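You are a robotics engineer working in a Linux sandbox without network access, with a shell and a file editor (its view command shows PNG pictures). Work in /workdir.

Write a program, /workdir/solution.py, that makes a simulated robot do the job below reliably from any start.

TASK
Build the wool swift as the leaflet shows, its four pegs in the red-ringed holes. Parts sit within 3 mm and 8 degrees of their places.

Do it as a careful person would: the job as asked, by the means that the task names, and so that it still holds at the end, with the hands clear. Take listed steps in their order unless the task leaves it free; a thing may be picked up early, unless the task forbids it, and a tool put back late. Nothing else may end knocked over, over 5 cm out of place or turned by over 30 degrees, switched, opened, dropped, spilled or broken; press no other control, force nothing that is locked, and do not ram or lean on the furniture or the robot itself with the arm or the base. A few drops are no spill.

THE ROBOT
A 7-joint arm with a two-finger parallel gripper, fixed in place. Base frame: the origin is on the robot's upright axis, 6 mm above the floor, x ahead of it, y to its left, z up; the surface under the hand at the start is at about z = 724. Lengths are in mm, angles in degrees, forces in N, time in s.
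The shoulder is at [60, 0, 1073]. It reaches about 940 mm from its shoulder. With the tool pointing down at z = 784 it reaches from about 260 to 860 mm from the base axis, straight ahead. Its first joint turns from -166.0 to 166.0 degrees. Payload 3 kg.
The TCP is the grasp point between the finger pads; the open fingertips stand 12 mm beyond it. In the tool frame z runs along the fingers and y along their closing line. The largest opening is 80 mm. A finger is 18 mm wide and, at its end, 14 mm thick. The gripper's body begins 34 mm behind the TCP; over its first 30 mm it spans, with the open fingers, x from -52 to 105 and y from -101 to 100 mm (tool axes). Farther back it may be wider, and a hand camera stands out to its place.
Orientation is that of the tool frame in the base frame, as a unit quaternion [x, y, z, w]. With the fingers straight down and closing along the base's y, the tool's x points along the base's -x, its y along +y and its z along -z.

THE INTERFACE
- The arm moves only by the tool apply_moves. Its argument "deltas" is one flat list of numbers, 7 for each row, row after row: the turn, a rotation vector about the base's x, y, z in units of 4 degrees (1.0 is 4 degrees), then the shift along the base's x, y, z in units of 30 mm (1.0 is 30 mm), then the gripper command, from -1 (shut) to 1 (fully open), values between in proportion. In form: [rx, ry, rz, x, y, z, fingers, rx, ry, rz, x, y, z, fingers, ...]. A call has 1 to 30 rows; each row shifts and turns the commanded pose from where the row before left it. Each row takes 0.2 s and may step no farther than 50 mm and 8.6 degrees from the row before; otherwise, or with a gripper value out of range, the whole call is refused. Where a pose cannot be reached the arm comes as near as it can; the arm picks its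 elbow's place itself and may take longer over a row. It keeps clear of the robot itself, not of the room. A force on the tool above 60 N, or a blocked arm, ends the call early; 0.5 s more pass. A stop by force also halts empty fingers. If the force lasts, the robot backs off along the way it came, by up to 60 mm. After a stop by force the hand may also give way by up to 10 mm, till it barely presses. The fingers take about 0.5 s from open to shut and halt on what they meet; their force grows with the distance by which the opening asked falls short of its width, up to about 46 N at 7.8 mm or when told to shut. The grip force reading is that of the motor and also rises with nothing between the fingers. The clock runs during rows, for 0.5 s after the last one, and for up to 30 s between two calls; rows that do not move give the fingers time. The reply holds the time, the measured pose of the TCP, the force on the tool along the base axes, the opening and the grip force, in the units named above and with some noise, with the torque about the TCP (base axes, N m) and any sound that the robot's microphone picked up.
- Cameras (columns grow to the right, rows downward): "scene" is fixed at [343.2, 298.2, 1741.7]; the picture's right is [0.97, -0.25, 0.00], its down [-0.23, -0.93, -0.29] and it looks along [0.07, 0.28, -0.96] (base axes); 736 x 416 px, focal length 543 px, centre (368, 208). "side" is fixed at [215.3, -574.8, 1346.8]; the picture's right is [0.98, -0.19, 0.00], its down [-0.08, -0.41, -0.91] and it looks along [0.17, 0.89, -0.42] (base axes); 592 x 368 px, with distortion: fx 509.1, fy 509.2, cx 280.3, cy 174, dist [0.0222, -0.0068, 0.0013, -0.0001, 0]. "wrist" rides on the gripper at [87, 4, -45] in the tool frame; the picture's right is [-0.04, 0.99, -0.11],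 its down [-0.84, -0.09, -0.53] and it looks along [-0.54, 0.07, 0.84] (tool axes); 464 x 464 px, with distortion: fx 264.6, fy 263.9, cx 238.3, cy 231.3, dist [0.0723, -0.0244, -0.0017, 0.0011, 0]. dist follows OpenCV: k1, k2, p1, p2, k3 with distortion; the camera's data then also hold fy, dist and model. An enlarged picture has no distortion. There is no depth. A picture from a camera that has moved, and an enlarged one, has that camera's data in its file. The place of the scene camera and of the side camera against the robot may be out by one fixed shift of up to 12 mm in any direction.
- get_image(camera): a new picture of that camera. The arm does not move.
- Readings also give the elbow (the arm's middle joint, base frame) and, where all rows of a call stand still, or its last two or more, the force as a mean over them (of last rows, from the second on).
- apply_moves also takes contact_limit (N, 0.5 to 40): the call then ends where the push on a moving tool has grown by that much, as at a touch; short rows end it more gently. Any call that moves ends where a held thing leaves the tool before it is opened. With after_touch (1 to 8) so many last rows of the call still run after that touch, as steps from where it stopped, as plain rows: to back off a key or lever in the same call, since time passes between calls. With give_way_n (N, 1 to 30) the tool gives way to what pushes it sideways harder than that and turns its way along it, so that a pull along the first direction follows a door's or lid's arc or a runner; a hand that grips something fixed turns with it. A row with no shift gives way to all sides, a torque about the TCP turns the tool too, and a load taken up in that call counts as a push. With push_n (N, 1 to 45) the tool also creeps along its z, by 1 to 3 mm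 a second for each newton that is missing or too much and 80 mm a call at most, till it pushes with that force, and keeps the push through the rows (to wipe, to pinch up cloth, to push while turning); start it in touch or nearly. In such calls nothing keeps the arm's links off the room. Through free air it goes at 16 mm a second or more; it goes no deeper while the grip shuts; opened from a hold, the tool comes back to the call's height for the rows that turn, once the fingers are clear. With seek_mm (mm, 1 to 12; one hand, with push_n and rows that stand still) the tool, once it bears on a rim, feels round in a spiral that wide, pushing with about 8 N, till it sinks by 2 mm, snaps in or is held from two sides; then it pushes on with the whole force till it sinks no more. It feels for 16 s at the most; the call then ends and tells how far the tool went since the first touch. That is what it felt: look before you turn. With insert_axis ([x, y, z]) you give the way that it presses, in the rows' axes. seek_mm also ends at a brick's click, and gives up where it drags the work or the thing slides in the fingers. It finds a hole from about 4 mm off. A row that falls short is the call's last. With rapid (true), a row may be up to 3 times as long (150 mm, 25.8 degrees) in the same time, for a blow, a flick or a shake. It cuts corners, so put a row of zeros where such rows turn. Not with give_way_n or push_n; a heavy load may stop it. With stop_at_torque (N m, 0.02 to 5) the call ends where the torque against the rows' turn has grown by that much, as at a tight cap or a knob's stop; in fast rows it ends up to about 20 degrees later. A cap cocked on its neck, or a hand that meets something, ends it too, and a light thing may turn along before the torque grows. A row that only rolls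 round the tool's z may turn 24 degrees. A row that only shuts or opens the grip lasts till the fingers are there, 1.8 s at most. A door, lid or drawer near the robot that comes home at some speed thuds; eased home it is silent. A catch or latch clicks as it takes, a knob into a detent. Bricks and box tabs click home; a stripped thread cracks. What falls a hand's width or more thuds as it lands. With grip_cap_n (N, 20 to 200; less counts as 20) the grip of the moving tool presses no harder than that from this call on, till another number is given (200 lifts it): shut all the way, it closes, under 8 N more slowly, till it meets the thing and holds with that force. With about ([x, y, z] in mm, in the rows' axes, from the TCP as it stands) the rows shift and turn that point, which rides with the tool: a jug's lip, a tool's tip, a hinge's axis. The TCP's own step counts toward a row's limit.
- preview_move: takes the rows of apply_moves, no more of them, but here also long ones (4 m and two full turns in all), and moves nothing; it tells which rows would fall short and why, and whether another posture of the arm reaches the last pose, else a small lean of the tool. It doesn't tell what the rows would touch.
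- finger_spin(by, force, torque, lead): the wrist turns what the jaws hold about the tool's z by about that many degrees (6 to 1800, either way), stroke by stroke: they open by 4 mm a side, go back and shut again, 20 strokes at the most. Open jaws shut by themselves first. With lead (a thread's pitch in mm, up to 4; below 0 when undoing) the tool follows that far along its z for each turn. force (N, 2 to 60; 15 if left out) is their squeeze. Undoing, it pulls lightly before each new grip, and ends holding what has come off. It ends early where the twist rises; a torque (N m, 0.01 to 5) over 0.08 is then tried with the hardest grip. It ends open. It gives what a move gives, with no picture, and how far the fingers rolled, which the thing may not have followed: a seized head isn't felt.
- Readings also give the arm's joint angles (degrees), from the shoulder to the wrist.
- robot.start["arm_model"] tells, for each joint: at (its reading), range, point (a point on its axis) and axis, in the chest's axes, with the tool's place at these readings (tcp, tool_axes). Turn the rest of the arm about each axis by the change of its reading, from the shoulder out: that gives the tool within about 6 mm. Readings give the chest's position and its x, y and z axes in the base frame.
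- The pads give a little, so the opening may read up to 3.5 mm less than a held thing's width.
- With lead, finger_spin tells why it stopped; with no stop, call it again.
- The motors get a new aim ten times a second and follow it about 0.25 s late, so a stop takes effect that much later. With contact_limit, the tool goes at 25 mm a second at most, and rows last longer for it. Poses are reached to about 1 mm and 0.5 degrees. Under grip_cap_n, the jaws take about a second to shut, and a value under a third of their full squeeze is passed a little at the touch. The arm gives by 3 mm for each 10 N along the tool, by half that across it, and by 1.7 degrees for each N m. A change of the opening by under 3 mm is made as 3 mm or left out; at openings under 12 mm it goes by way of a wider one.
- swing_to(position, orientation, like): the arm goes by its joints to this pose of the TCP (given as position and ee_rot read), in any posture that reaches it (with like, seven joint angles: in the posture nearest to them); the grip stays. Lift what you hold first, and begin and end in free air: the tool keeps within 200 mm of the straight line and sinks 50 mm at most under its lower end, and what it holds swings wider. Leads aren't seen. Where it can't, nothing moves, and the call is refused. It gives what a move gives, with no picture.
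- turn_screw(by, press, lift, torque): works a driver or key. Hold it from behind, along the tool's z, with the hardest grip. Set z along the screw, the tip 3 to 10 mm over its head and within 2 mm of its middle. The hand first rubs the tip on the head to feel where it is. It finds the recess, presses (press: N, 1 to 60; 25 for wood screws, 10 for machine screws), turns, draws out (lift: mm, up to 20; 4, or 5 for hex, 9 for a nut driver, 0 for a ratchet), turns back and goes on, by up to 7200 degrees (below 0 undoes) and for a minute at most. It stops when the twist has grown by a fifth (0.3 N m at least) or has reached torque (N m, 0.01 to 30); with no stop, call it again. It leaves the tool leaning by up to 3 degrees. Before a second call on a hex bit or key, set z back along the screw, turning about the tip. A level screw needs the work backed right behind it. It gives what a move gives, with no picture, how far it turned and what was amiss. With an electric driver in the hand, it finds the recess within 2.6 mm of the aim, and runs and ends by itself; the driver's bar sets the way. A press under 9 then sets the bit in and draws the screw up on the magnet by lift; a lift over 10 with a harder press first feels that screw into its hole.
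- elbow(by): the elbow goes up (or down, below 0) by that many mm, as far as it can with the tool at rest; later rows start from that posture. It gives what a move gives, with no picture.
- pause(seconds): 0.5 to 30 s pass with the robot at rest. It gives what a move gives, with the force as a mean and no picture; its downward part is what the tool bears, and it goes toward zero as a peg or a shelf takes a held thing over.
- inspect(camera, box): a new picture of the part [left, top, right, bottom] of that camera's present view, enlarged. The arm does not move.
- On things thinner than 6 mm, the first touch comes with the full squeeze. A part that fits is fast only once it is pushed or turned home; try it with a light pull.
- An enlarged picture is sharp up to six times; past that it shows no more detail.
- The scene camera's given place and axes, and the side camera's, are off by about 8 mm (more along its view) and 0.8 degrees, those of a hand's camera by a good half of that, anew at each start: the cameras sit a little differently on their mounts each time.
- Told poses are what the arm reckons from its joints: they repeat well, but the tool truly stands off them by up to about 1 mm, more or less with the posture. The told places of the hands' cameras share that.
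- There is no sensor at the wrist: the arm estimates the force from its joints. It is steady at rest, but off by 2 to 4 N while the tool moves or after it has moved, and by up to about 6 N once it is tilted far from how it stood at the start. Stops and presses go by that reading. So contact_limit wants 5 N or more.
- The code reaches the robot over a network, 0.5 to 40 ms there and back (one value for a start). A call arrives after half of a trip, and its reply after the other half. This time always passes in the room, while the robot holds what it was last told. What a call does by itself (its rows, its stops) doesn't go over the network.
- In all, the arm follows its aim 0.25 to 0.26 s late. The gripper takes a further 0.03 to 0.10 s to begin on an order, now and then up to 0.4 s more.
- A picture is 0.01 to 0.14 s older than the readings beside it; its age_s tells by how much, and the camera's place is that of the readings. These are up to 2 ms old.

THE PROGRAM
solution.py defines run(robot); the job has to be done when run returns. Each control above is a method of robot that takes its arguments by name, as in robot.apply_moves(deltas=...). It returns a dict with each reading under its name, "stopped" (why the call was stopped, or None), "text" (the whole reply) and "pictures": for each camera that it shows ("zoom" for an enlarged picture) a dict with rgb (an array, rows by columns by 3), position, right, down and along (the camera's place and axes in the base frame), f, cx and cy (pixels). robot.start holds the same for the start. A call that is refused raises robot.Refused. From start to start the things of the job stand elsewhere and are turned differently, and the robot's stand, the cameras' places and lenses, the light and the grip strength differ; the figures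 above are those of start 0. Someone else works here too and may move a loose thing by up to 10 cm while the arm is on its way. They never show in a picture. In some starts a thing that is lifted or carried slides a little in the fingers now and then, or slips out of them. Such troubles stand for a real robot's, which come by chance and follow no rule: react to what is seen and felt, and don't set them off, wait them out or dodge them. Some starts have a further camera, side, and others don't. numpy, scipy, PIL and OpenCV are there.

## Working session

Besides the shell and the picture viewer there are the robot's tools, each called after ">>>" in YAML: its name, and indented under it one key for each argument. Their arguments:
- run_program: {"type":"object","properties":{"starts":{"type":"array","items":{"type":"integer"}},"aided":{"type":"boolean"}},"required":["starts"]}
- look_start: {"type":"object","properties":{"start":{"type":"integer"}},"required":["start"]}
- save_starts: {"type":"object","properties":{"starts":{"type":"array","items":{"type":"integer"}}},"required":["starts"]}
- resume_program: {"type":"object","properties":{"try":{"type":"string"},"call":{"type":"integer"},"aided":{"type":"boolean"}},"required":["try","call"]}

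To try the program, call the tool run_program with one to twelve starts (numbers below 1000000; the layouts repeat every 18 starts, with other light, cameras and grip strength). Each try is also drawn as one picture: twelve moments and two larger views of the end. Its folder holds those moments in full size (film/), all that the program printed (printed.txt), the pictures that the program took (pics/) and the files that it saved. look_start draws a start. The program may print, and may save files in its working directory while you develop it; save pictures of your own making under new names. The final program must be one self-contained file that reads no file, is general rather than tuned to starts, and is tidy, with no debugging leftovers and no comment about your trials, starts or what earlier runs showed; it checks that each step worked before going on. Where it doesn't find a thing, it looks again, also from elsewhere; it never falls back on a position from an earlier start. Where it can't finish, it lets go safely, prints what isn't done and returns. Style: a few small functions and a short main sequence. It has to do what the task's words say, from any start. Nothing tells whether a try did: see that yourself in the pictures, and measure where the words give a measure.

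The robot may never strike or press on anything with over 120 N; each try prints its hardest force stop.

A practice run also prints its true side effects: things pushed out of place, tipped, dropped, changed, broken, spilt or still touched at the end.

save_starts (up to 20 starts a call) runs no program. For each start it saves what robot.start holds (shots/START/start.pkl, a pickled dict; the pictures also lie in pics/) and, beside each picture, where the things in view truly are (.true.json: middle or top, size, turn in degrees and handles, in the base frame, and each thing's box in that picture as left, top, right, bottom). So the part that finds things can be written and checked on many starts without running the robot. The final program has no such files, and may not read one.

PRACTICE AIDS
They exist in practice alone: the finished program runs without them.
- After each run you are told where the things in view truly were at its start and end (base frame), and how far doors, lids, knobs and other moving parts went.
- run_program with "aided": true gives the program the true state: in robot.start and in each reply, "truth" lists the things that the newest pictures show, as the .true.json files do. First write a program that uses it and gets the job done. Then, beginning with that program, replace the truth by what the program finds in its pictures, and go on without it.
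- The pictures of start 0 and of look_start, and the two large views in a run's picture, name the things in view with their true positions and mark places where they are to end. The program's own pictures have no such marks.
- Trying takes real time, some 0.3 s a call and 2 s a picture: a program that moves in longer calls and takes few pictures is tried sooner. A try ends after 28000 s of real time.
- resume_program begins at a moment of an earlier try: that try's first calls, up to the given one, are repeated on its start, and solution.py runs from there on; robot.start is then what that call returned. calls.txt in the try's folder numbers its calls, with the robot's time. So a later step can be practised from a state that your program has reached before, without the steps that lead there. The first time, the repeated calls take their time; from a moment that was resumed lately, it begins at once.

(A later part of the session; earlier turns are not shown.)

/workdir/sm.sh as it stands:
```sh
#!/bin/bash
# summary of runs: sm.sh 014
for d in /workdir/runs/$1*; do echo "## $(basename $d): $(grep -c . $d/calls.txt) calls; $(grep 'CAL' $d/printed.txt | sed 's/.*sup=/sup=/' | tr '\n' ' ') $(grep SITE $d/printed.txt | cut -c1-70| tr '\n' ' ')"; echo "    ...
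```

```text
truly, at the end (base frame, mm): swift base bar middle [361.0, 400.0, 737.0], turned -90.0 degrees; swift cross bar middle [361.0, 400.0, 737.0], turned -180.0 degrees; steel spindle middle [361.0, 400.0, 764.0], turned -11.0 degrees; swift spacer disc middle [361.0, 401.0, 757.0], turned -42.0 degrees; swift arm middle [361.0, 401.0, 777.0], turned 91.0 degrees; swift arm middle [362.0, 401.0, 777.0], turned -179.0 degrees; swift peg middle [218.0, 399.0, 825.0], turned 80.0 degrees; swift peg middle [506.0, 402.0, 825.0], turned -19.0 degrees; swift peg middle [360.0, 544.0, 826.0], turned 34.0 degrees; swift peg middle [363.0, 257.0, 826.0], turned -25.0 degrees; wool swift leaflet middle [693.0, 712.0, 860.0], turned -41.0 degrees
, 14, 88, -13, 48, -17]  
      [319] t=444.5 apply  n=2 p=[720.9, 247.9, 834.7] e=[1.2 0.7 2.8] F=[-0.6, -1.6, -0.7] w=21.2 j=[9, 45, 14, 88, -13, 48, -17]  
      [320] t=446.5 apply {'contact_limit': 20} n=7 p=[720.9, 248.2, 864.4] e=[1.3 1.1 2.4] F=[0.6, -1.0, -1.6] w=21.2 j=[9, 43, 14, 88, -12, 51, -18]  
   fit#109 regard_held [321] peg p=[720.05 248.21 760.95] yaw=-135.1 tilt=0.2 sup=0.93 d=[ 0.23 -0.08  0.02] [ 0.19 -0.03  0.  ]
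      [322] t=447.4 apply  n=2 p=[720.8, 248.1, 874.1] e=[1.  0.7 2.4] F=[0.9, -1.3, -1.7] w=21.2 j=[9, 42, 14, 88, -12, 52, -18]  
      [323] t=450.0 apply  n=10 p=[569.8, 385.3, 910.6] e=[0.8 0.2 3.1] F=[0.6, 0.2, -0.7] w=21.2 j=[17, 28, 22, 106, -13, 48, -15]  
      [325] t=451.9 apply  n=7 p=[457.4, 451.3, 910.6] e=[1.  1.1 2.9] F=[1.3, -0.4, 0.2] w=21.2 j=[25, 23, 25, 116, -14, 44, -2]  
   fit#110 refit [324, 326] upper arm p=[362.14 400.92 767.69] yaw=0.6 tilt=0.1 sup=0.74 d=[ 0.28 -0.98 -0.28] [-0.07  0.03 -0.15]
      [327] t=453.4 apply  n=4 p=[505.9, 403.2, 906.2] e=[0.5 1.2 2.8] F=[-0.3, -1.2, -1.7] w=21.2 j=[20, 23, 23, 116, -13, 44, -10]  
   fit#111 regard_held [328] peg p=[505.68 403.65 802.63] yaw=-119.4 tilt=0.2 sup=0.92 d=[-0.05 -0.03 -0.05] [-0.01 -0.01  0.  ]
      [329] t=454.6 apply  n=3 p=[506.5, 402.7, 894.2] e=[0.9 0.9 2.7] F=[1.2, -0.5, 0.3] w=21.2 j=[20, 24, 23, 116, -14, 42, -10]  
      [330] t=457.5 apply {'contact_limit': 7} n=12 p=[506.3, 402.6, 873.9] e=[0.8 0.8 2.8] F=[-0.6, -0.4, -0.5] w=21.2 j=[19, 27, 24, 116, -16, 40, -8]  
      [331] t=458.6 apply  n=2 p=[506.3, 402.6, 873.9] e=[0.8 0.8 2.8] F=[-0.4, -0.6, -0.5] w=36.2 j=[19, 27, 24, 116, -16, 40, -8]  
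      [332] t=460.5 apply  n=7 p=[506.0, 402.7, 913.3] e=[0.5 1.  2.2] F=[1.6, -1.0, -1.4] w=36.2 j=[18, 22, 26, 116, -13, 44, -10]  
      [333] t=461.6 apply  n=2 p=[506.0, 402.8, 913.4] e=[0.5 1.1 2.3] F=[1.8, -0.9, -1.5] w=80.1 j=[18, 22, 26, 116, -13, 45, -10]  
      [334] t=462.8 apply  n=3 p=[572.5, 388.2, 953.1] e=[0.8 0.7 2.3] F=[-0.6, -0.6, -0.2] w=80.1 j=[15, 25, 24, 104, -13, 53, -16]  
      [336] t=464.3 apply  n=5 p=[458.8, 452.9, 953.6] e=[0.4 1.6 2.4] F=[2.4, -1.9, 0.0] w=80.1 j=[22, 19, 28, 114, -12, 49, -4]  
   fit#112 refit [335, 337] upper arm p=[361.84 400.66 768.02] yaw=0.7 tilt=0.0 sup=0.99 d=[-0.3  -0.26  0.05] [ 0.02 -0.01  0.05]
   fit#113 check_part [335, 337] peg p=[505.94 402.17 770.39] yaw=-119.3 tilt=0.0 sup=0.99 d=[0.03 0.44 0.36] [ 0.03 -0.   -0.  ]
      misfit 0.57
END built 10 cpu 26.159415355

start 12: the program ran to its end; ended at 389 s after 289 calls; force stops 0; side effects: none; picture: runs/017_start12/film.png
truly, at the start (base frame, mm): 
truly, at the end (base frame, mm): swift base bar middle [379.0, 497.0, 742.0], turned 27.0 degrees; swift cross bar middle [379.0, 497.0, 742.0], turned 117.0 degrees; steel spindle middle [380.0, 498.0, 767.0], turned -4.0 degrees; swift spacer disc middle [379.0, 498.0, 760.0], turned 44.0 degrees; swift arm middle [380.0, 498.0, 778.0], turned 28.0 degrees; swift arm middle [380.0, 499.0, 778.0], turned -62.0 degrees; swift peg middle [265.0, 438.0, 823.0], turned 39.0 degrees; swift peg middle [319.0, 615.0, 822.0], turned 31.0 degrees; swift peg middle [496.0, 559.0, 822.0], turned -37.0 degrees; swift peg middle [441.0, 383.0, 822.0], turned -48.0 degrees; wool swift leaflet middle [635.0, 754.0, 857.0], turned -50.0 degrees
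F=[0.9, 2.3, 2.4] w=33.1 j=[27, 50, -1, 79, 1, 51, -20]  
      [271] t=369.0 apply  n=2 p=[722.3, 318.8, 830.6] e=[0.2 3.3 3. ] F=[0.7, 2.2, 2.3] w=19.2 j=[27, 50, -1, 79, 1, 51, -20]  
      [272] t=370.9 apply {'contact_limit': 20} n=6 p=[722.4, 318.9, 860.8] e=[0.3 3.4 3.4] F=[0.7, 0.4, 1.4] w=19.2 j=[26, 47, -1, 79, 1, 54, -20]  
   fit#102 regard_held [273] peg p=[722.36 318.74 766.72] yaw=-135.2 tilt=0.1 sup=0.92 d=[-0.14  0.11 -0.09] [ 0.11 -0.05 -0.  ]
      [274] t=371.9 apply  n=2 p=[722.4, 318.9, 870.7] e=[0.2 3.4 2.8] F=[0.5, 2.3, 1.1] w=19.2 j=[26, 46, -1, 79, 1, 54, -20]  
      [275] t=374.6 apply  n=11 p=[507.7, 379.9, 900.9] e=[0.6 3.7 3.4] F=[0.6, 2.2, 0.8] w=19.2 j=[34, 20, 6, 119, -3, 41, -30]  
      [277] t=376.6 apply  n=7 p=[383.9, 419.6, 901.3] e=[0.6 3.6 3.9] F=[2.2, 0.0, 1.5] w=19.2 j=[42, 12, 11, 132, -4, 36, -17]  
   fit#103 refit [276, 278] upper arm p=[381.26 497.75 769.76] yaw=-62.3 tilt=0.2 sup=0.99 d=[ 0.64 -0.34  0.29] [ 0.09 -0.16 -0.14]
      [279] t=378.1 apply  n=4 p=[441.8, 381.7, 896.3] e=[0.5 3.  3.3] F=[0.0, 2.2, 2.1] w=19.2 j=[38, 14, 7, 130, -2, 36, -11]  
   fit#104 regard_held [280] peg p=[442.15 382.13 802.18] yaw=-122.4 tilt=0.1 sup=0.93 d=[ 0.02  0.01 -0.03] [ 0.04  0.   -0.  ]
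      [281] t=379.3 apply  n=3 p=[441.6, 382.6, 884.3] e=[0.2 3.7 3.3] F=[0.7, 0.8, 0.9] w=19.2 j=[38, 15, 6, 130, -3, 35, -11]  
      [282] t=382.0 apply {'contact_limit': 7} n=11 p=[441.8, 382.6, 865.8] e=[0.3 3.8 3.7] F=[0.5, 1.5, 1.8] w=19.2 j=[38, 18, 6, 129, -3, 33, -11]  
      [283] t=383.1 apply  n=2 p=[441.8, 382.6, 865.9] e=[0.3 3.8 3.8] F=[0.5, 1.3, 1.6] w=33.4 j=[38, 18, 6, 129, -3, 33, -11]  
      [284] t=385.0 apply  n=7 p=[441.6, 382.4, 905.8] e=[0.1 3.4 3.3] F=[-1.4, 0.8, -1.3] w=33.4 j=[38, 13, 7, 129, -2, 38, -11]  
      [285] t=386.4 apply  n=2 p=[441.6, 382.4, 905.7] e=[0.1 3.4 3.2] F=[-1.5, 0.7, -1.5] w=79.9 j=[38, 13, 7, 129, -2, 38, -11]  
      [286] t=387.5 apply  n=3 p=[507.4, 364.1, 945.3] e=[0.4 2.9 3.3] F=[-0.6, 1.2, 1.0] w=79.9 j=[34, 14, 6, 120, -1, 46, -18]  
      [288] t=389.1 apply  n=5 p=[397.0, 434.7, 946.4] e=[0.1 4.  3.8] F=[-1.4, 1.5, 2.3] w=79.9 j=[41, 10, 11, 126, -2, 44, -4]  
   fit#105 refit [287, 289] upper arm p=[381.04 497.83 769.7 ] yaw=-62.2 tilt=0.1 sup=0.99 d=[-0.18 -0.16  0.23] [-0.   -0.14  0.09]
   fit#106 check_part [287, 289] peg p=[440.93 382.91 772.2 ] yaw=-122.1 tilt=0.3 sup=0.97 d=[ 0.11 -1.01  0.87] [-0.24 -0.09 -0.  ]
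      misfit 1.33
END built 10 cpu 20.085578988

start 13: the program ran to its end; ended at 211 s after 154 calls; force stops 0; side effects: none; picture: runs/017_start13/film.png
truly, at the start (base frame, mm): 
truly, at the end (base frame, mm): 
]  
   fit#47 sight [142] cross bar p=[555.61 244.28 730.93] yaw=46.9 tilt=0.0 sup=0.99 d=[-0.17 -0.21 -0.04] [0.   0.   0.01]
      [143] t=202.2 apply  n=2 p=[517.5, 203.5, 855.6] e=[ -1.4   1.4 110. ] F=[0.2, -1.8, -1.1] w=59.4 j=[-136, -15, 162, 137, 9, 29, -210]  
      [144] t=203.1 apply  n=4 p=[516.6, 204.6, 819.5] e=[ -2.2   2.7 159.6] F=[-0.2, -3.2, -1.5] w=59.4 j=[-138, -20, 164, 136, 10, 25, -209]  ['out of reach, approached as far as the arm can: row 2 (row 2: joint 3, 7 at its end (1 is at the shoulder); short by 21.0 mm and 1.0 degrees)']
SETBACK the arm did not get to [517. 203. 770.] (None)
== call 144: step 1 cross bar
      [145] t=204.1 apply  n=2 p=[517.3, 203.2, 855.6] e=[ -2.3   2.5 159.3] F=[0.0, -1.7, -1.6] w=59.4 j=[-137, -15, 162, 138, 9, 29, -209]  
      [146] t=205.2 apply  n=2 p=[517.3, 203.2, 855.5] e=[ -2.3   2.5 159.2] F=[0.0, -1.7, -1.5] w=79.6 j=[-137, -15, 162, 138, 9, 29, -209]  
   fit#48 sight [147] cross bar p=[555.73 244.47 730.91] yaw=46.9 tilt=0.0 sup=0.96 d=[ 0.22  0.05 -0.02] [ 0.    0.   -0.01]
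      [148] t=206.3 apply  n=2 p=[517.3, 203.3, 855.5] e=[ -2.3   2.6 159.2] F=[0.0, -1.7, -1.6] w=59.4 j=[-137, -15, 162, 138, 9, 29, -209]  
      [149] t=207.2 apply  n=4 p=[516.4, 204.3, 819.1] e=[ -3.3   3.3 208.5] F=[-0.5, -1.1, 0.2] w=59.4 j=[-136, -20, 162, 137, 11, 24, -210]  ['out of reach, approached as far as the arm can: row 2 (row 2: joint 3, 7 at its end (1 is at the shoulder); short by 21.0 mm and 1.0 degrees)']
SETBACK the arm did not get to [517. 204. 770.] (None)
== call 149: step 1 cross bar
      [150] t=208.1 apply  n=2 p=[517.3, 204.1, 855.7] e=[ -3.4   3.8 208.3] F=[-0.5, -0.6, -1.6] w=59.4 j=[-139, -15, 164, 137, 8, 29, -209]  
      [151] t=209.2 apply  n=2 p=[517.3, 204.2, 855.7] e=[ -3.4   3.9 208.3] F=[-0.6, -0.6, -1.5] w=79.6 j=[-139, -15, 164, 137, 8, 29, -209]  
   fit#49 sight [152] cross bar p=[555.51 244.15 730.9 ] yaw=46.9 tilt=0.0 sup=0.98 d=[-0.38 -0.06 -0.02] [ 0.  0. -0.]
      [153] t=210.4 apply  n=2 p=[517.3, 204.2, 855.7] e=[ -3.4   3.9 208.3] F=[-0.5, -0.5, -1.6] w=59.4 j=[-139, -15, 164, 137, 8, 29, -209]  
      [154] t=211.3 apply  n=4 p=[515.9, 205.2, 828.9] e=[ -4.7   5.4 267.3] F=[-0.6, -2.1, -1.0] w=59.4 j=[-138, -19, 164, 137, 10, 26, -209]  ['out of reach, approached as far as the arm can: row 2 (row 2: joint 3, 7 at its end (1 is at the shoulder); short by 30.0 mm and 1.0 degrees)']
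SETBACK the arm did not get to [517. 203. 770.] (None)
END built 1 cpu 22.100010126

start 15: the program ran to its end; ended at 497 s after 356 calls; force stops 0; side effects: none; picture: runs/017_start15/film.png
truly, at the start (base frame, mm): 
truly, at the end (base frame, mm): swift base bar middle [260.0, 581.0, 734.0], turned 70.0 degrees; swift cross bar middle [260.0, 582.0, 734.0], turned 160.0 degrees; steel spindle middle [260.0, 582.0, 761.0], turned 2.0 degrees; swift spacer disc middle [260.0, 582.0, 754.0], turned 13.0 degrees; swift arm middle [260.0, 582.0, 772.0], turned 70.0 degrees; swift arm middle [259.0, 583.0, 772.0], turned -20.0 degrees; swift peg middle [214.0, 454.0, 818.0], turned -40.0 degrees; swift peg middle [305.0, 710.0, 818.0], turned 3.0 degrees; swift peg middle [131.0, 628.0, 818.0], turned 0.0 degrees; swift peg middle [387.0, 537.0, 818.0], turned -61.0 degrees; wool swift leaflet middle [439.0, 843.0, 855.0], turned -35.0 degrees
-30, 44, -6]  
      [338] t=474.0 apply {'contact_limit': 20} n=6 p=[588.4, 380.3, 857.3] e=[-0.4  1.3  4.7] F=[0.4, 0.2, -2.9] w=20.5 j=[6, 39, 33, 103, -28, 46, -7]  
   fit#130 regard_held [339] peg p=[587.82 380.48 759.2 ] yaw=-120.0 tilt=0.2 sup=0.92 d=[ 0.15 -0.04 -0.11] [-0.06 -0.01  0.  ]
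      [340] t=476.1 apply  n=7 p=[588.0, 380.1, 987.5] e=[-1.1  1.1  4.5] F=[1.2, 0.3, -1.3] w=20.5 j=[2, 27, 38, 100, -19, 59, -12]  
      [341] t=480.9 apply  n=21 p=[191.9, 658.5, 986.9] e=[-1.7  0.9  4. ] F=[1.1, -1.6, -1.0] w=20.5 j=[38, 36, 50, 94, -30, 64, -4]  
      [342] t=482.4 apply  n=5 p=[192.9, 658.4, 899.4] e=[-0.9  0.6  4.1] F=[0.7, 0.3, 0.3] w=20.5 j=[41, 42, 45, 97, -35, 55, -1]  
      [344] t=484.4 apply  n=7 p=[64.9, 635.8, 899.6] e=[-0.9  0.7  4.1] F=[1.1, -0.5, -2.3] w=20.5 j=[46, 38, 48, 106, -36, 52, 11]  
   fit#131 refit [343, 345] upper arm p=[259.   582.6  763.93] yaw=-19.7 tilt=0.1 sup=0.98 d=[-0.63 -0.34 -0.08] [0.07 0.05 0.06]
      [346] t=485.9 apply  n=4 p=[131.9, 628.4, 895.7] e=[-0.6  0.9  4.2] F=[0.3, 0.4, -0.7] w=20.5 j=[41, 38, 47, 107, -35, 51, 5]  
   fit#132 regard_held [347] peg p=[131.6  628.07 797.73] yaw=-79.7 tilt=0.1 sup=0.93 d=[ 0.07 -0.03  0.04] [-0.04  0.    0.  ]
      [348] t=487.1 apply  n=3 p=[131.5, 628.5, 883.9] e=[-0.9  0.9  4.5] F=[0.1, -0.6, -0.4] w=20.5 j=[42, 39, 46, 107, -36, 50, 6]  
      [349] t=489.9 apply {'contact_limit': 7} n=11 p=[131.3, 628.4, 864.2] e=[-1.1  0.8  4.4] F=[0.7, 0.0, -0.6] w=20.5 j=[43, 40, 45, 107, -38, 49, 6]  
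      [350] t=491.0 apply  n=2 p=[131.3, 628.4, 864.3] e=[-1.1  0.8  4.5] F=[0.7, 0.0, -0.9] w=34.3 j=[43, 40, 45, 107, -38, 49, 6]  
      [351] t=492.9 apply  n=7 p=[131.0, 628.1, 903.9] e=[-1.2  0.5  3.9] F=[0.1, 0.1, -2.6] w=34.3 j=[40, 37, 49, 107, -35, 52, 5]  
      [352] t=494.5 apply  n=2 p=[130.8, 628.1, 903.8] e=[-1.4  0.5  3.8] F=[0.2, 0.2, -2.6] w=79.9 j=[40, 37, 49, 107, -35, 52, 5]  
      [353] t=495.6 apply  n=3 p=[191.5, 659.0, 943.4] e=[-0.7  0.3  3.8] F=[0.0, 0.4, -0.9] w=79.9 j=[39, 40, 48, 96, -33, 60, -2]  
      [355] t=497.4 apply  n=5 p=[63.2, 636.4, 943.6] e=[-1.   0.8  3.9] F=[1.4, 0.9, -1.2] w=79.9 j=[44, 35, 52, 105, -32, 57, 10]  
   fit#133 refit [354, 356] upper arm p=[259.06 582.25 764.21] yaw=-19.7 tilt=0.1 sup=0.99 d=[ 0.18 -0.31  0.2 ] [0.02 0.11 0.02]
   fit#134 check_part [354, 356] peg p=[130.97 628.2  766.33] yaw=-79.6 tilt=0.1 sup=0.96 d=[-0.41 -0.46  0.39] [-0.08  0.06 -0.  ]
      misfit 0.72
END built 10 cpu 23.968946782

start 16: the program ran to its end; ended at 426 s after 312 calls; force stops 0; side effects: none; picture: runs/017_start16/film.png
truly, at the start (base frame, mm): 
truly, at the end (base frame, mm): swift base bar middle [501.0, 440.0, 748.0], turned 20.0 degrees; swift cross bar middle [501.0, 440.0, 748.0], turned -70.0 degrees; steel spindle middle [501.0, 440.0, 776.0], turned -37.0 degrees; swift spacer disc middle [502.0, 440.0, 768.0], turned 87.0 degrees; swift arm middle [501.0, 440.0, 788.0], turned -160.0 degrees; swift arm middle [501.0, 439.0, 788.0], turned -70.0 degrees; swift peg middle [636.0, 488.0, 836.0], turned -80.0 degrees; swift peg middle [367.0, 391.0, 836.0], turned -26.0 degrees; swift peg middle [452.0, 574.0, 836.0], turned 60.0 degrees; swift peg middle [550.0, 304.0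, 836.0], turned -43.0 degrees; wool swift leaflet middle [748.0, 704.0, 861.0], turned -56.0 degrees
    [294] t=406.6 apply  n=2 p=[787.6, 299.5, 845.0] e=[ 2.4 -1.  -4.4] F=[-2.2, -0.3, 0.1] w=21.4 j=[11, 64, 21, 53, -21, 66, -15]  
      [295] t=408.5 apply {'contact_limit': 20} n=7 p=[788.2, 299.4, 875.5] e=[ 2.9 -0.9 -4.1] F=[-0.6, -1.0, 0.1] w=21.4 j=[11, 62, 21, 53, -20, 68, -15]  
   fit#106 regard_held [296] peg p=[788.65 298.48 772.83] yaw=-135.1 tilt=0.5 sup=0.92 d=[0.15 0.7  0.37] [ 0.23 -0.07 -0.  ]
      [297] t=409.5 apply  n=2 p=[787.6, 299.6, 884.8] e=[ 2.1 -1.  -4.7] F=[-0.7, -0.9, 0.5] w=21.4 j=[11, 61, 22, 53, -20, 69, -15]  
      [298] t=411.9 apply  n=9 p=[611.3, 278.4, 919.7] e=[ 2.2 -1.3 -4. ] F=[-1.4, -0.7, 0.1] w=21.4 j=[-2, 26, 30, 111, -17, 48, -12]  
      [300] t=413.8 apply  n=7 p=[512.1, 363.2, 920.9] e=[ 1.8 -0.9 -3.5] F=[-0.9, -2.0, 0.1] w=21.4 j=[6, 20, 34, 120, -16, 45, 0]  
   fit#107 refit [299, 301] upper arm p=[501.84 439.32 779.22] yaw=-70.1 tilt=0.1 sup=0.99 d=[ 0.39 -0.43  0.08] [ 0.07 -0.07 -0.06]
      [302] t=415.3 apply  n=4 p=[550.4, 305.7, 915.3] e=[ 1.9 -0.5 -4.4] F=[-1.3, -0.5, 0.6] w=21.4 j=[1, 20, 32, 120, -15, 44, -8]  
   fit#108 regard_held [303] peg p=[550.94 304.78 812.75] yaw=-130.2 tilt=0.4 sup=0.93 d=[0.04 0.09 0.02] [ 0.09  0.01 -0.  ]
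      [304] t=416.6 apply  n=3 p=[550.6, 305.0, 903.2] e=[ 1.9 -1.  -4.7] F=[-1.9, -1.0, 0.5] w=21.4 j=[1, 21, 32, 121, -16, 42, -7]  
      [305] t=419.5 apply {'contact_limit': 7} n=12 p=[550.3, 305.4, 884.1] e=[ 1.6 -0.7 -3.7] F=[-1.2, -0.9, 0.3] w=21.4 j=[2, 23, 30, 121, -18, 40, -6]  
      [306] t=420.6 apply  n=2 p=[550.3, 305.5, 884.1] e=[ 1.6 -0.6 -3.7] F=[-1.4, -1.0, 0.5] w=35.3 j=[2, 24, 30, 121, -18, 40, -6]  
      [307] t=422.6 apply  n=7 p=[549.9, 305.5, 924.0] e=[ 1.5 -0.8 -4.2] F=[-1.4, -0.3, -0.4] w=35.3 j=[1, 19, 32, 120, -14, 44, -8]  
      [308] t=423.7 apply  n=2 p=[549.9, 305.5, 924.0] e=[ 1.5 -0.8 -4.2] F=[-1.3, -0.2, -0.3] w=79.9 j=[1, 19, 32, 120, -14, 44, -8]  
      [309] t=424.8 apply  n=3 p=[612.4, 278.6, 964.0] e=[ 1.7 -1.1 -3.9] F=[-1.5, -0.6, 1.1] w=79.9 j=[-2, 22, 31, 110, -13, 53, -14]  
      [311] t=426.4 apply  n=5 p=[512.7, 362.6, 963.9] e=[ 1.3 -1.1 -4.3] F=[-0.9, -1.6, -0.4] w=79.9 j=[5, 15, 35, 118, -11, 50, -3]  
   fit#109 refit [310, 312] upper arm p=[501.95 439.06 779.34] yaw=-69.8 tilt=0.2 sup=0.95 d=[0.28 0.01 0.2 ] [ 0.03 -0.16  0.23]
   fit#110 check_part [310, 312] peg p=[550.78 304.52 781.92] yaw=-130.0 tilt=0.1 sup=0.97 d=[ 0.53 -0.09  0.74] [-0.07  0.03  0.  ]
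      misfit 0.92
END built 10 cpu 24.962953569
```

```bash
cd /workdir; ./sm.sh 017 | cut -c1-150 | sed 's/fix .*SITE/SITE/'; echo; grep -h "STOP" runs/017*/printed.txt | grep -v "contact_limit': 6" | sed 's/ j=\[[^]]*\]//; s/e=\[[^]]*\]//' | cut -c1-190 | head -30
```

```text
## 017_start1: 294 calls; sup=0.95 size 0.9798 SITE [350.99 507.   728.56] 128.0967103054612 2.855166781675
   misfit: 0.49 1.66 1.11 1.86 0.47 1.0 0.87 0.42 1.07 
   1 END built 10 cpu 22.177270891
## 017_start10: 304 calls; sup=0.98 size 1.0145 SITE [260.1 520.  734.6] 59.99999999999999 3.10401577672232
   misfit: 0.68 0.23 0.41 1.4 0.21 0.81 0.82 0.88 0.34 
   1 END built 10 cpu 24.095184559
## 017_start11: 337 calls; sup=0.99 size 1.0267 SITE [359.9 400.1 726.9] 89.99999999999999 3.01567772846520
   misfit: 0.72 0.55 0.79 1.87 0.69 0.26 0.54 0.73 0.57 
   1 SETBACK the lower arm slipped out of the fingers
   1 END built 10 cpu 26.159415355
## 017_start12: 289 calls; sup=0.95 size 0.9314 SITE [380.08 496.67 732.21] 27.348684062199617 2.9217933129
   misfit: 0.54 0.28 1.02 1.45 0.63 0.65 0.79 0.91 1.33 
   1 END built 10 cpu 20.085578988
## 017_start13: 154 calls; sup=0.13 size 0.9844 fix [-3.12  1.96  0.6   1.25  0.5   0.74] sup=0.93 size 1.0577 fix [-6.35  3.78  5.93  0.14 -0.06 -0.1
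   misfit: 
   1 SETBACK the camera could not be measured on an arm
   2 SETBACK the arm did not get to [517. 204. 770.] (None)
   1 SETBACK the arm did not get to [517. 203. 770.] (None)
   1 SETBACK the arm did not get to [517. 204. 770.] (None)
   1 SETBACK the arm did not get to [517. 203. 770.] (None)
   1 END built 1 cpu 22.100010126
## 017_start15: 356 calls; sup=0.93 size 0.9678 SITE [260.1 580.  725.3] 70.0 3.1442227743234517 4.41291332
   misfit: 0.79 0.21 0.38 0.88 0.52 0.35 0.57 0.56 0.72 
   1 SETBACK the cross bar slipped out of the fingers
   1 END built 10 cpu 23.968946782
## 017_start16: 312 calls; sup=0.99 size 1.021 SITE [500.  440.  738.3] 19.999999999999996 3.588083528763954 26.2
   misfit: 0.61 0.16 1.2 0.99 0.57 0.73 0.64 0.38 0.92 
   1 END built 10 cpu 24.962953569
## 017_start2: 291 calls; sup=0.98 size 0.9419 SITE [432.24 507.61 728.52] 94.3463192757618 2.8950607380249
   misfit: 0.77 0.26 1.3 1.3 1.13 0.33 0.95 0.82 0.88 
   1 END built 10 cpu 19.659762449
## 017_start3: 242 calls; sup=0.95 size 0.994 SITE [435.81 385.12 724.21] 161.23948984745385 4.485786141760
   misfit: 1.39 0.37 1.12 
   1 SETBACK the spacer disc slipped out of the fingers
   1 SETBACK the spacer disc has shifted in the fingers
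   1 SETBACK the lower arm slipped out of the fingers
   2 SETBACK the cross bar is not where it was put
   1 SETBACK the lower arm did not go in
   1 END built 4 cpu 25.822380893
## 017_start6: 316 calls; sup=0.98 size 0.9895 SITE [381.42 515.93 736.67] 48.459385109180694 2.77664806490
   misfit: 0.94 1.01 1.48 0.75 0.76 0.86 0.47 0.79 1.1 
   1 SETBACK not found: spindle
   1 END built 10 cpu 25.3570259
## 017_start8: 314 calls; sup=0.98 size 0.9856 SITE [260.  500.1 734.1] 150.0 2.4809273043197213 22.1061229
   misfit: 0.3 0.29 1.09 1.97 0.84 0.95 1.19 0.88 0.84 
   1 SETBACK the base bar slipped out of the fingers
   1 END built 10 cpu 27.357042803
## 017_start9: 404 calls; sup=0.11 size 0.9774 fix [-0.07  2.51  1.58  1.29 -0.31  0.76] sup=0.94 size 0.9776 fix [-6.41 -0.32  7.69  0.24 -0.24 -0.43
   misfit: 0.59 0.68 0.62 1.83 0.31 0.72 0.6 0.34 0.32 
   1 SETBACK the camera could not be measured on an arm
   1 SETBACK the cross bar slipped out of the fingers
   1 SETBACK not found: spindle, spacer disc
   1 SETBACK the spacer disc has shifted in the fingers
   1 END built 10 cpu 35.555339738

      [115] t=163.8 apply {'contact_limit': 7} n=13 p=[352.8, 507.5, 789.5]  F=[0.5, 2.2, 2.3] w=7.8 STOP stopped in row 13: the force on the tool changed by as much as was ask 
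      [141] t=202.3 apply {'contact_limit': 7} n=29 p=[352.8, 508.6, 771.7]  F=[0.7, 0.2, 1.3] w=42.5 STOP stopped in row 29: the force on the tool changed by as much as was ask 
      [151] t=215.9 apply {'contact_limit': 7} n=30 p=[259.3, 522.8, 777.9]  F=[0.0, 0.2, 2.4] w=42.7 STOP stopped in row 30: the force on the tool changed by as much as was ask 
      [111] t=162.9 apply {'contact_limit': 7} n=14 p=[417.3, 400.1, 742.4]  F=[0.3, -0.9, -2.2] w=44.9 STOP stopped in row 14: the force on the tool changed by as much as was ask 
      [175] t=247.0 apply  n=20 p=[191.8, 662.6, 781.4]  F=[-0.3, -0.2, -1.4] w=0.0 STOP stopped in row 4: the held thing left the tool; the commanded pose is  
      [88] t=133.3 apply {'contact_limit': 7} n=14 p=[354.4, 546.6, 747.5]  F=[-0.4, -0.4, 0.9] w=40.8 STOP stopped in row 14: the force on the tool changed by as much as was ask 
      [113] t=163.9 apply {'contact_limit': 7} n=12 p=[380.0, 496.3, 789.4]  F=[-1.1, 0.1, 2.1] w=7.4 STOP stopped in row 12: the force on the tool changed by as much as was ask 
      [137] t=198.2 apply {'contact_limit': 7} n=28 p=[380.1, 497.6, 773.0]  F=[0.2, 0.7, 3.0] w=39.1 STOP stopped in row 28: the force on the tool changed by as much as was ask 
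      [161] t=227.9 apply {'contact_limit': 7} n=19 p=[418.0, 516.8, 784.3]  F=[-0.1, 0.0, 4.5] w=31.4 STOP stopped in row 19: the force on the tool changed by as much as was ask 
      [86] t=128.0 apply {'contact_limit': 7} n=5 p=[235.9, 515.1, 740.1]  F=[-0.7, -1.4, -0.5] w=42.6 STOP stopped in row 5: the force on the tool changed by as much as was aske 
      [102] t=145.3 apply  n=2 p=[126.1, 557.0, 780.6]  F=[0.6, -0.9, -0.9] w=0.0 STOP stopped in row 2: the held thing left the tool; the commanded pose is  
      [201] t=291.9 apply {'contact_limit': 7} n=29 p=[260.1, 581.8, 767.1]  F=[0.2, -0.7, 1.3] w=41.9 STOP stopped in row 29: the force on the tool changed by as much as was ask 
      [158] t=228.1 apply {'contact_limit': 7} n=30 p=[501.8, 441.0, 782.4]  F=[-1.5, -0.9, 0.6] w=43.7 STOP stopped in row 30: the force on the tool changed by as much as was ask 
      [116] t=164.1 apply {'contact_limit': 7} n=13 p=[436.4, 386.1, 786.3]  F=[-0.4, -2.0, 1.6] w=8.0 STOP stopped in row 13: the force on the tool changed by as much as was ask 
      [135] t=187.7 apply  n=22 p=[778.4, 249.2, 878.2]  F=[1.9, 0.2, 0.4] w=0.0 STOP stopped in row 5: the held thing left the tool; the commanded pose is  ['heard: thud']
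      [176] t=254.3 apply {'contact_limit': 7} n=30 p=[435.4, 386.5, 769.8]  F=[0.1, -1.8, 0.7] w=41.4 STOP stopped in row 30: the force on the tool changed by as much as was ask 
      [190] t=271.1 apply {'contact_limit': 20} n=7 p=[168.4, 720.0, 767.5]  F=[0.1, -1.4, -0.8] w=0.0 STOP stopped in row 6: the held thing left the tool; the commanded pose is  
      [241] t=342.1 apply {'contact_limit': 7} n=20 p=[478.0, 374.6, 811.1]  F=[-1.7, -1.3, 1.4] w=33.4 STOP stopped in row 6: the force on the tool changed by as much as was aske 
      [115] t=178.0 apply {'contact_limit': 7} n=14 p=[339.4, 553.3, 751.7]  F=[0.9, -1.0, -0.8] w=43.4 STOP stopped in row 14: the force on the tool changed by as much as was ask 
      [82] t=121.2 apply  n=2 p=[224.5, 521.1, 770.0]  F=[0.3, -1.4, 0.7] w=0.0 STOP stopped in row 1: the held thing left the tool; the commanded pose is  
      [161] t=232.6 apply {'contact_limit': 7} n=29 p=[259.6, 503.5, 776.7]  F=[0.5, -2.8, 0.3] w=41.5 STOP stopped in row 29: the force on the tool changed by as much as was ask 
      [137] t=208.3 apply {'contact_limit': 20} n=6 p=[663.8, 381.6, 780.2]  F=[1.7, -0.1, -2.0] w=0.0 STOP stopped in row 6: the held thing left the tool; the commanded pose is  
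      [226] t=348.1 apply {'contact_limit': 7} n=13 p=[580.8, -1.1, 795.3]  F=[0.3, 0.9, 0.1] w=7.8 STOP stopped in row 13: the force on the tool changed by as much as was ask 
      [251] t=381.8 apply {'contact_limit': 7} n=29 p=[581.0, -0.8, 777.7]  F=[0.4, -0.1, 1.4] w=40.9 STOP stopped in row 29: the force on the tool changed by as much as was ask 
```

```bash
cd /workdir && cat > lg.sh <<'E'
#!/bin/bash
# lg.sh RUN from to : log lines between two call numbers
f=$(ls /workdir/runs/$1/log.txt /workdir/runs/$1/printed.txt 2>/dev/null | head -1)
awk -v a=$2 -v b=$3 'match($0,/^      \[[0-9]+\]/){n=substr($0,8,RLENGTH-8)+0} n>=a&&n<=b' $f | sed -E 's/ e=\[[^]]*\]//; s/ +/ /g; s/stopped in row/row/; s/the force on the tool changed by.*/force/; s/t=[0-9.]+ //' | { if [ -z "$4" ]; then sed 's/ j=\[[^]]*\]//'; else cat; fi; } | cut -c1-200
E
chmod +x lg.sh; ./lg.sh 017_start9 1 42 j | head -60
```

```text
 [1] apply n=3 p=[419.5, 170.9, 1058.0] F=[1.0, -0.5, -0.2] w=80.0 j=[25, -25, 0, 147, 0, 59, 25] 
 [2] apply n=6 p=[529.7, 223.0, 1197.6] F=[0.7, 0.2, 0.2] w=80.0 j=[28, -8, -2, 109, 0, 79, 0] 
 [4] apply n=8 p=[579.3, -23.5, 1198.0] F=[1.2, 0.8, 0.6] w=80.0 j=[14, -8, -15, 109, -2, 79, 2] 
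 [6] apply n=8 p=[508.1, -264.2, 1197.8] F=[1.4, -0.6, 0.6] w=80.0 j=[-1, -9, -28, 108, -4, 79, 3] 
 [8] apply n=8 p=[331.8, -443.6, 1198.2] F=[1.5, 1.0, -0.8] w=80.0 j=[-11, -11, -43, 108, -8, 80, 6] 
 [10] apply n=23 p=[371.1, 417.6, 1197.8] F=[2.0, 1.1, 0.1] w=80.0 j=[32, -8, 20, 109, 3, 79, -2] 
 [12] apply n=11 p=[461.1, 518.8, 859.7] F=[2.6, 0.4, 0.5] w=80.0 j=[37, 35, 17, 103, -14, 44, 8] 
 [13] apply n=2 p=[461.2, 518.6, 859.9] F=[2.6, 0.4, 0.6] w=19.8 j=[37, 35, 17, 103, -14, 44, 8] 
 [14] apply n=4 p=[461.1, 519.1, 766.2] F=[2.8, 1.2, -0.5] w=19.8 j=[39, 46, 14, 100, -17, 36, 10] 
 [15] apply {'contact_limit': 6} n=22 p=[461.1, 519.0, 747.4] F=[0.9, 0.6, 0.4] w=19.8 j=[40, 48, 13, 99, -17, 35, 10] STOP row 10: force
 [16] apply n=2 p=[461.1, 519.1, 751.2] F=[1.1, 0.9, 0.4] w=19.8 j=[40, 48, 13, 99, -17, 35, 10] 
 [17] apply {'contact_limit': 6} n=15 p=[461.2, 518.9, 747.4] F=[0.8, 0.9, 1.9] w=19.8 j=[40, 48, 13, 99, -17, 35, 10] STOP row 11: force
 [18] apply n=2 p=[461.5, 518.7, 751.5] F=[2.0, 1.4, 0.1] w=19.8 j=[40, 48, 13, 100, -17, 35, 10] 
 [19] apply n=3 p=[459.5, 520.3, 799.9] F=[0.4, -0.9, 0.0] w=19.8 j=[39, 42, 15, 102, -16, 39, 10] 
 [20] apply n=2 p=[459.6, 520.4, 799.8] F=[0.5, -0.8, 0.0] w=80.0 j=[39, 42, 15, 102, -16, 39, 10] 
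 [21] apply n=12 p=[533.4, 127.8, 944.8] F=[0.2, 1.8, -1.7] w=80.0 j=[10, 1, 5, 138, 0, 41, 0] 
 [23] apply n=12 p=[533.2, 127.5, 864.8] F=[1.5, 0.4, -0.8] w=80.0 j=[15, 11, 0, 140, 0, 29, 80] 
 [25] apply n=12 p=[554.1, 51.0, 864.5] F=[1.9, 1.3, -1.2] w=80.0 j=[-1, 12, 7, 138, -3, 30, -7] 
 [27] apply n=5 p=[513.3, 205.4, 865.4] F=[-0.4, 1.3, -0.5] w=80.0 j=[12, 12, 12, 138, -5, 30, 13] 
 [29] apply n=4 p=[611.9, 148.0, 864.9] F=[1.7, -1.4, -1.7] w=80.0 j=[6, 22, 9, 123, -6, 36, 4] 
 [31] apply n=13 p=[533.0, 127.8, 864.9] F=[0.7, -0.1, -0.7] w=80.0 j=[-10, 12, 24, 139, -10, 30, -83] 
 [33] apply n=3 p=[523.2, 166.8, 805.4] F=[2.4, 0.4, 0.2] w=80.0 j=[-3, 22, 20, 138, -19, 23, -72] 
 [35] apply n=12 p=[534.6, 128.0, 866.0] F=[2.4, -1.2, -0.5] w=80.0 j=[-28, 15, 41, 139, -20, 31, -156] 
 [37] apply n=3 p=[474.8, 122.6, 865.5] F=[0.8, 0.9, 1.1] w=80.0 j=[-32, 6, 47, 150, -10, 26, -161] 
 fit#0 calibrate_on [22] lower arm p=[519.04 1.61 724. ] yaw=86.9 tilsup=0.16 d=[ 9.21 9.47 -4. ] [ 0. 0. -0.58]
 fit#1 calibrate_on [22] upper arm p=[517.53 -7.44 749.22] yaw=87.0 tilsup=0.16 d=[ 0.1 10.59 21.22] [ 0. 0. -0.48]
 CAL lower arm p=[522.54 -8.96 735.4 ] yaw=86.2 tilsup=0.11 size 0.9774 fix [-0.07 2.51 1.58 1.29 -0.31 0.76]
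SETBACK the camera could not be measured on an arm
== call 38: step 0 base bar
 [39] apply n=6 p=[474.3, 122.3, 1065.5] F=[0.8, 1.7, -0.4] w=80.0 j=[-26, -26, 40, 140, 19, 62, -183] 
 [40] apply n=24 p=[560.0, 147.8, 1206.1] F=[1.0, 1.3, -0.8] w=80.0 j=[-72, -35, 69, 105, 32, 89, -25] 
 [42] apply n=8 p=[570.4, -103.5, 1206.0] F=[2.0, -0.4, 0.7] w=80.0 j=[-93, -27, 67, 106, 25, 85, -19] 
```

```bash
cd /workdir && ./lg.sh 017_start13 1 36 j | grep -v "^ \[2[0-9]\]" | head -40; ./lg.sh 017_start13 60 130 j | grep -E "^ \[" | awk 'NR%3==0' | sed 's/F=\[[^]]*\]//'
```

```text
 [1] apply n=3 p=[399.9, 274.5, 1058.2] F=[0.8, -1.2, 0.0] w=79.9 j=[38, -18, 1, 140, 0, 58, 39] 
 [2] apply n=7 p=[464.3, 326.5, 1198.0] F=[1.2, -1.8, -2.7] w=79.9 j=[41, -8, -2, 109, 0, 79, 0] 
 [4] apply n=8 p=[571.1, 98.0, 1198.4] F=[1.1, -2.2, -2.5] w=79.9 j=[26, -8, -14, 109, -2, 79, 2] 
 [6] apply n=14 p=[264.3, 478.8, 1198.0] F=[0.9, -3.0, -1.6] w=79.9 j=[53, -8, 13, 108, 2, 79, -2] 
 [8] apply n=8 p=[15.5, 517.6, 1197.3] F=[1.0, -1.5, -2.2] w=79.9 j=[64, -9, 28, 109, 4, 79, -4] 
 [10] apply n=14 p=[360.9, 579.9, 859.7] F=[1.2, -1.3, -0.7] w=79.9 j=[55, 34, 8, 104, -6, 43, 4] 
 [11] apply n=2 p=[360.8, 580.0, 859.9] F=[1.2, -1.3, -0.5] w=19.4 j=[55, 34, 8, 104, -6, 43, 4] 
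 [12] apply n=4 p=[360.4, 579.7, 766.1] F=[0.9, -0.9, -2.0] w=19.4 j=[56, 44, 7, 101, -8, 35, 5] 
 [13] apply {'contact_limit': 6} n=22 p=[359.7, 579.5, 742.9] F=[0.1, -0.9, 1.1] w=19.4 j=[56, 47, 7, 100, -9, 33, 5] STOP row 11: force
 [14] apply n=2 p=[359.9, 579.4, 746.7] F=[1.3, -0.9, 0.0] w=19.4 j=[56, 47, 7, 100, -9, 33, 5] 
 [15] apply {'contact_limit': 6} n=15 p=[359.9, 580.1, 742.8] F=[1.2, -1.1, 1.0] w=19.4 j=[56, 47, 7, 100, -9, 33, 5] STOP row 11: force
 [16] apply n=2 p=[359.9, 579.9, 746.2] F=[1.8, -1.1, -0.1] w=19.4 j=[56, 47, 7, 100, -9, 33, 5] 
 [17] apply n=3 p=[360.6, 579.9, 800.3] F=[0.0, -1.3, -1.8] w=19.4 j=[56, 40, 8, 102, -8, 38, 5] 
 [18] apply n=2 p=[360.5, 580.0, 800.3] F=[0.2, -1.4, -1.9] w=79.9 j=[56, 40, 8, 102, -8, 38, 5] 
 [19] apply n=13 p=[459.4, 151.1, 946.0] F=[-1.0, -1.3, 0.6] w=79.9 j=[28, -9, -7, 150, -2, 39, 2] 
 [31] apply n=3 p=[445.6, 188.8, 805.1] F=[0.6, -1.1, -1.7] w=79.9 j=[18, 14, 7, 150, -6, 16, -80] 
 [33] apply n=12 p=[460.3, 151.6, 865.8] F=[0.9, -1.0, -0.7] w=79.9 j=[0, 4, 21, 151, -3, 26, -168] 
 [35] apply n=3 p=[400.9, 140.5, 866.2] F=[0.9, -2.6, -2.9] w=79.9 j=[2, -5, 22, 162, 5, 23, -172] 
 fit#0 calibrate_on [20] lower arm p=[551.46 260.06 733.6 ] yaw=46.8 tilsup=0.16 d=[5.5 5.77 5.6 ] [ 0. 0. -0.68]
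 fit#1 calibrate_on [20] upper arm p=[551.94 259.85 726.33] yaw=46.8 tilsup=0.17 d=[ 5.67 5.28 -1.67] [ 0. 0. -0.67]
 CAL upper arm p=[563.22 255.92 730.8 ] yaw=46.8 tilsup=0.13 size 0.9844 fix [-3.12 1.96 0.6 1.25 0.5 0.74]
SETBACK the camera could not be measured on an arm
== call 36: step 0 base bar
 [64] apply n=4 p=[173.1, 667.3, 868.0]  w=79.9 j=[-68, -43, 143, 96, 31, 51, -18] 
 [70] apply n=12 p=[160.2, 588.6, 868.7]  w=79.9 j=[-65, -30, 144, 116, 26, 42, -188] 
 [75] apply n=18 p=[204.5, 760.4, 1010.6]  w=79.9 j=[-77, -59, 128, 51, 43, 85, -60] 
 [81] apply n=5 p=[267.0, 694.9, 888.6]  w=79.9 j=[-71, -57, 129, 80, 46, 65, -78] 
 [87] apply n=12 p=[556.1, 248.1, 1012.8]  w=79.9 j=[-76, -51, 88, 118, 54, 75, 33] 
 [93] apply n=10 p=[720.6, 265.9, 939.3]  w=79.9 j=[-115, -58, 116, 82, 53, 73, -25] 
 [99] apply n=10 p=[628.9, 184.0, 939.6]  w=79.9 j=[-98, -48, 105, 112, 52, 64, -33] 
 [105] apply n=10 p=[537.6, 510.7, 939.7]  w=79.9 j=[-88, -55, 117, 86, 50, 71, -26] 
 [111] apply n=2 p=[357.1, 477.2, 856.2]  w=60.1 j=[-67, -37, 125, 122, 45, 45, -97] 
 [114] apply n=2 p=[356.3, 477.3, 746.6]  w=46.4 j=[-77, -49, 138, 117, 58, 37, -105] 
 [118] apply n=18 p=[422.9, 398.6, 784.6]  w=46.4 j=[-70, -56, 120, 122, 70, 50, 4] 
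 [122] apply {'contact_limit': 7} n=5 p=[422.5, 399.9, 746.6]  w=46.4 j=[-73, -59, 124, 120, 74, 48, 3] 
 [125] apply n=2 p=[422.3, 399.8, 786.6]  w=79.6 j=[-70, -56, 119, 122, 70, 50, 5] 
 [130] apply n=30 p=[515.4, 213.1, 856.0]  w=79.6 j=[-118, -17, 145, 137, 20, 30, -209] 
```

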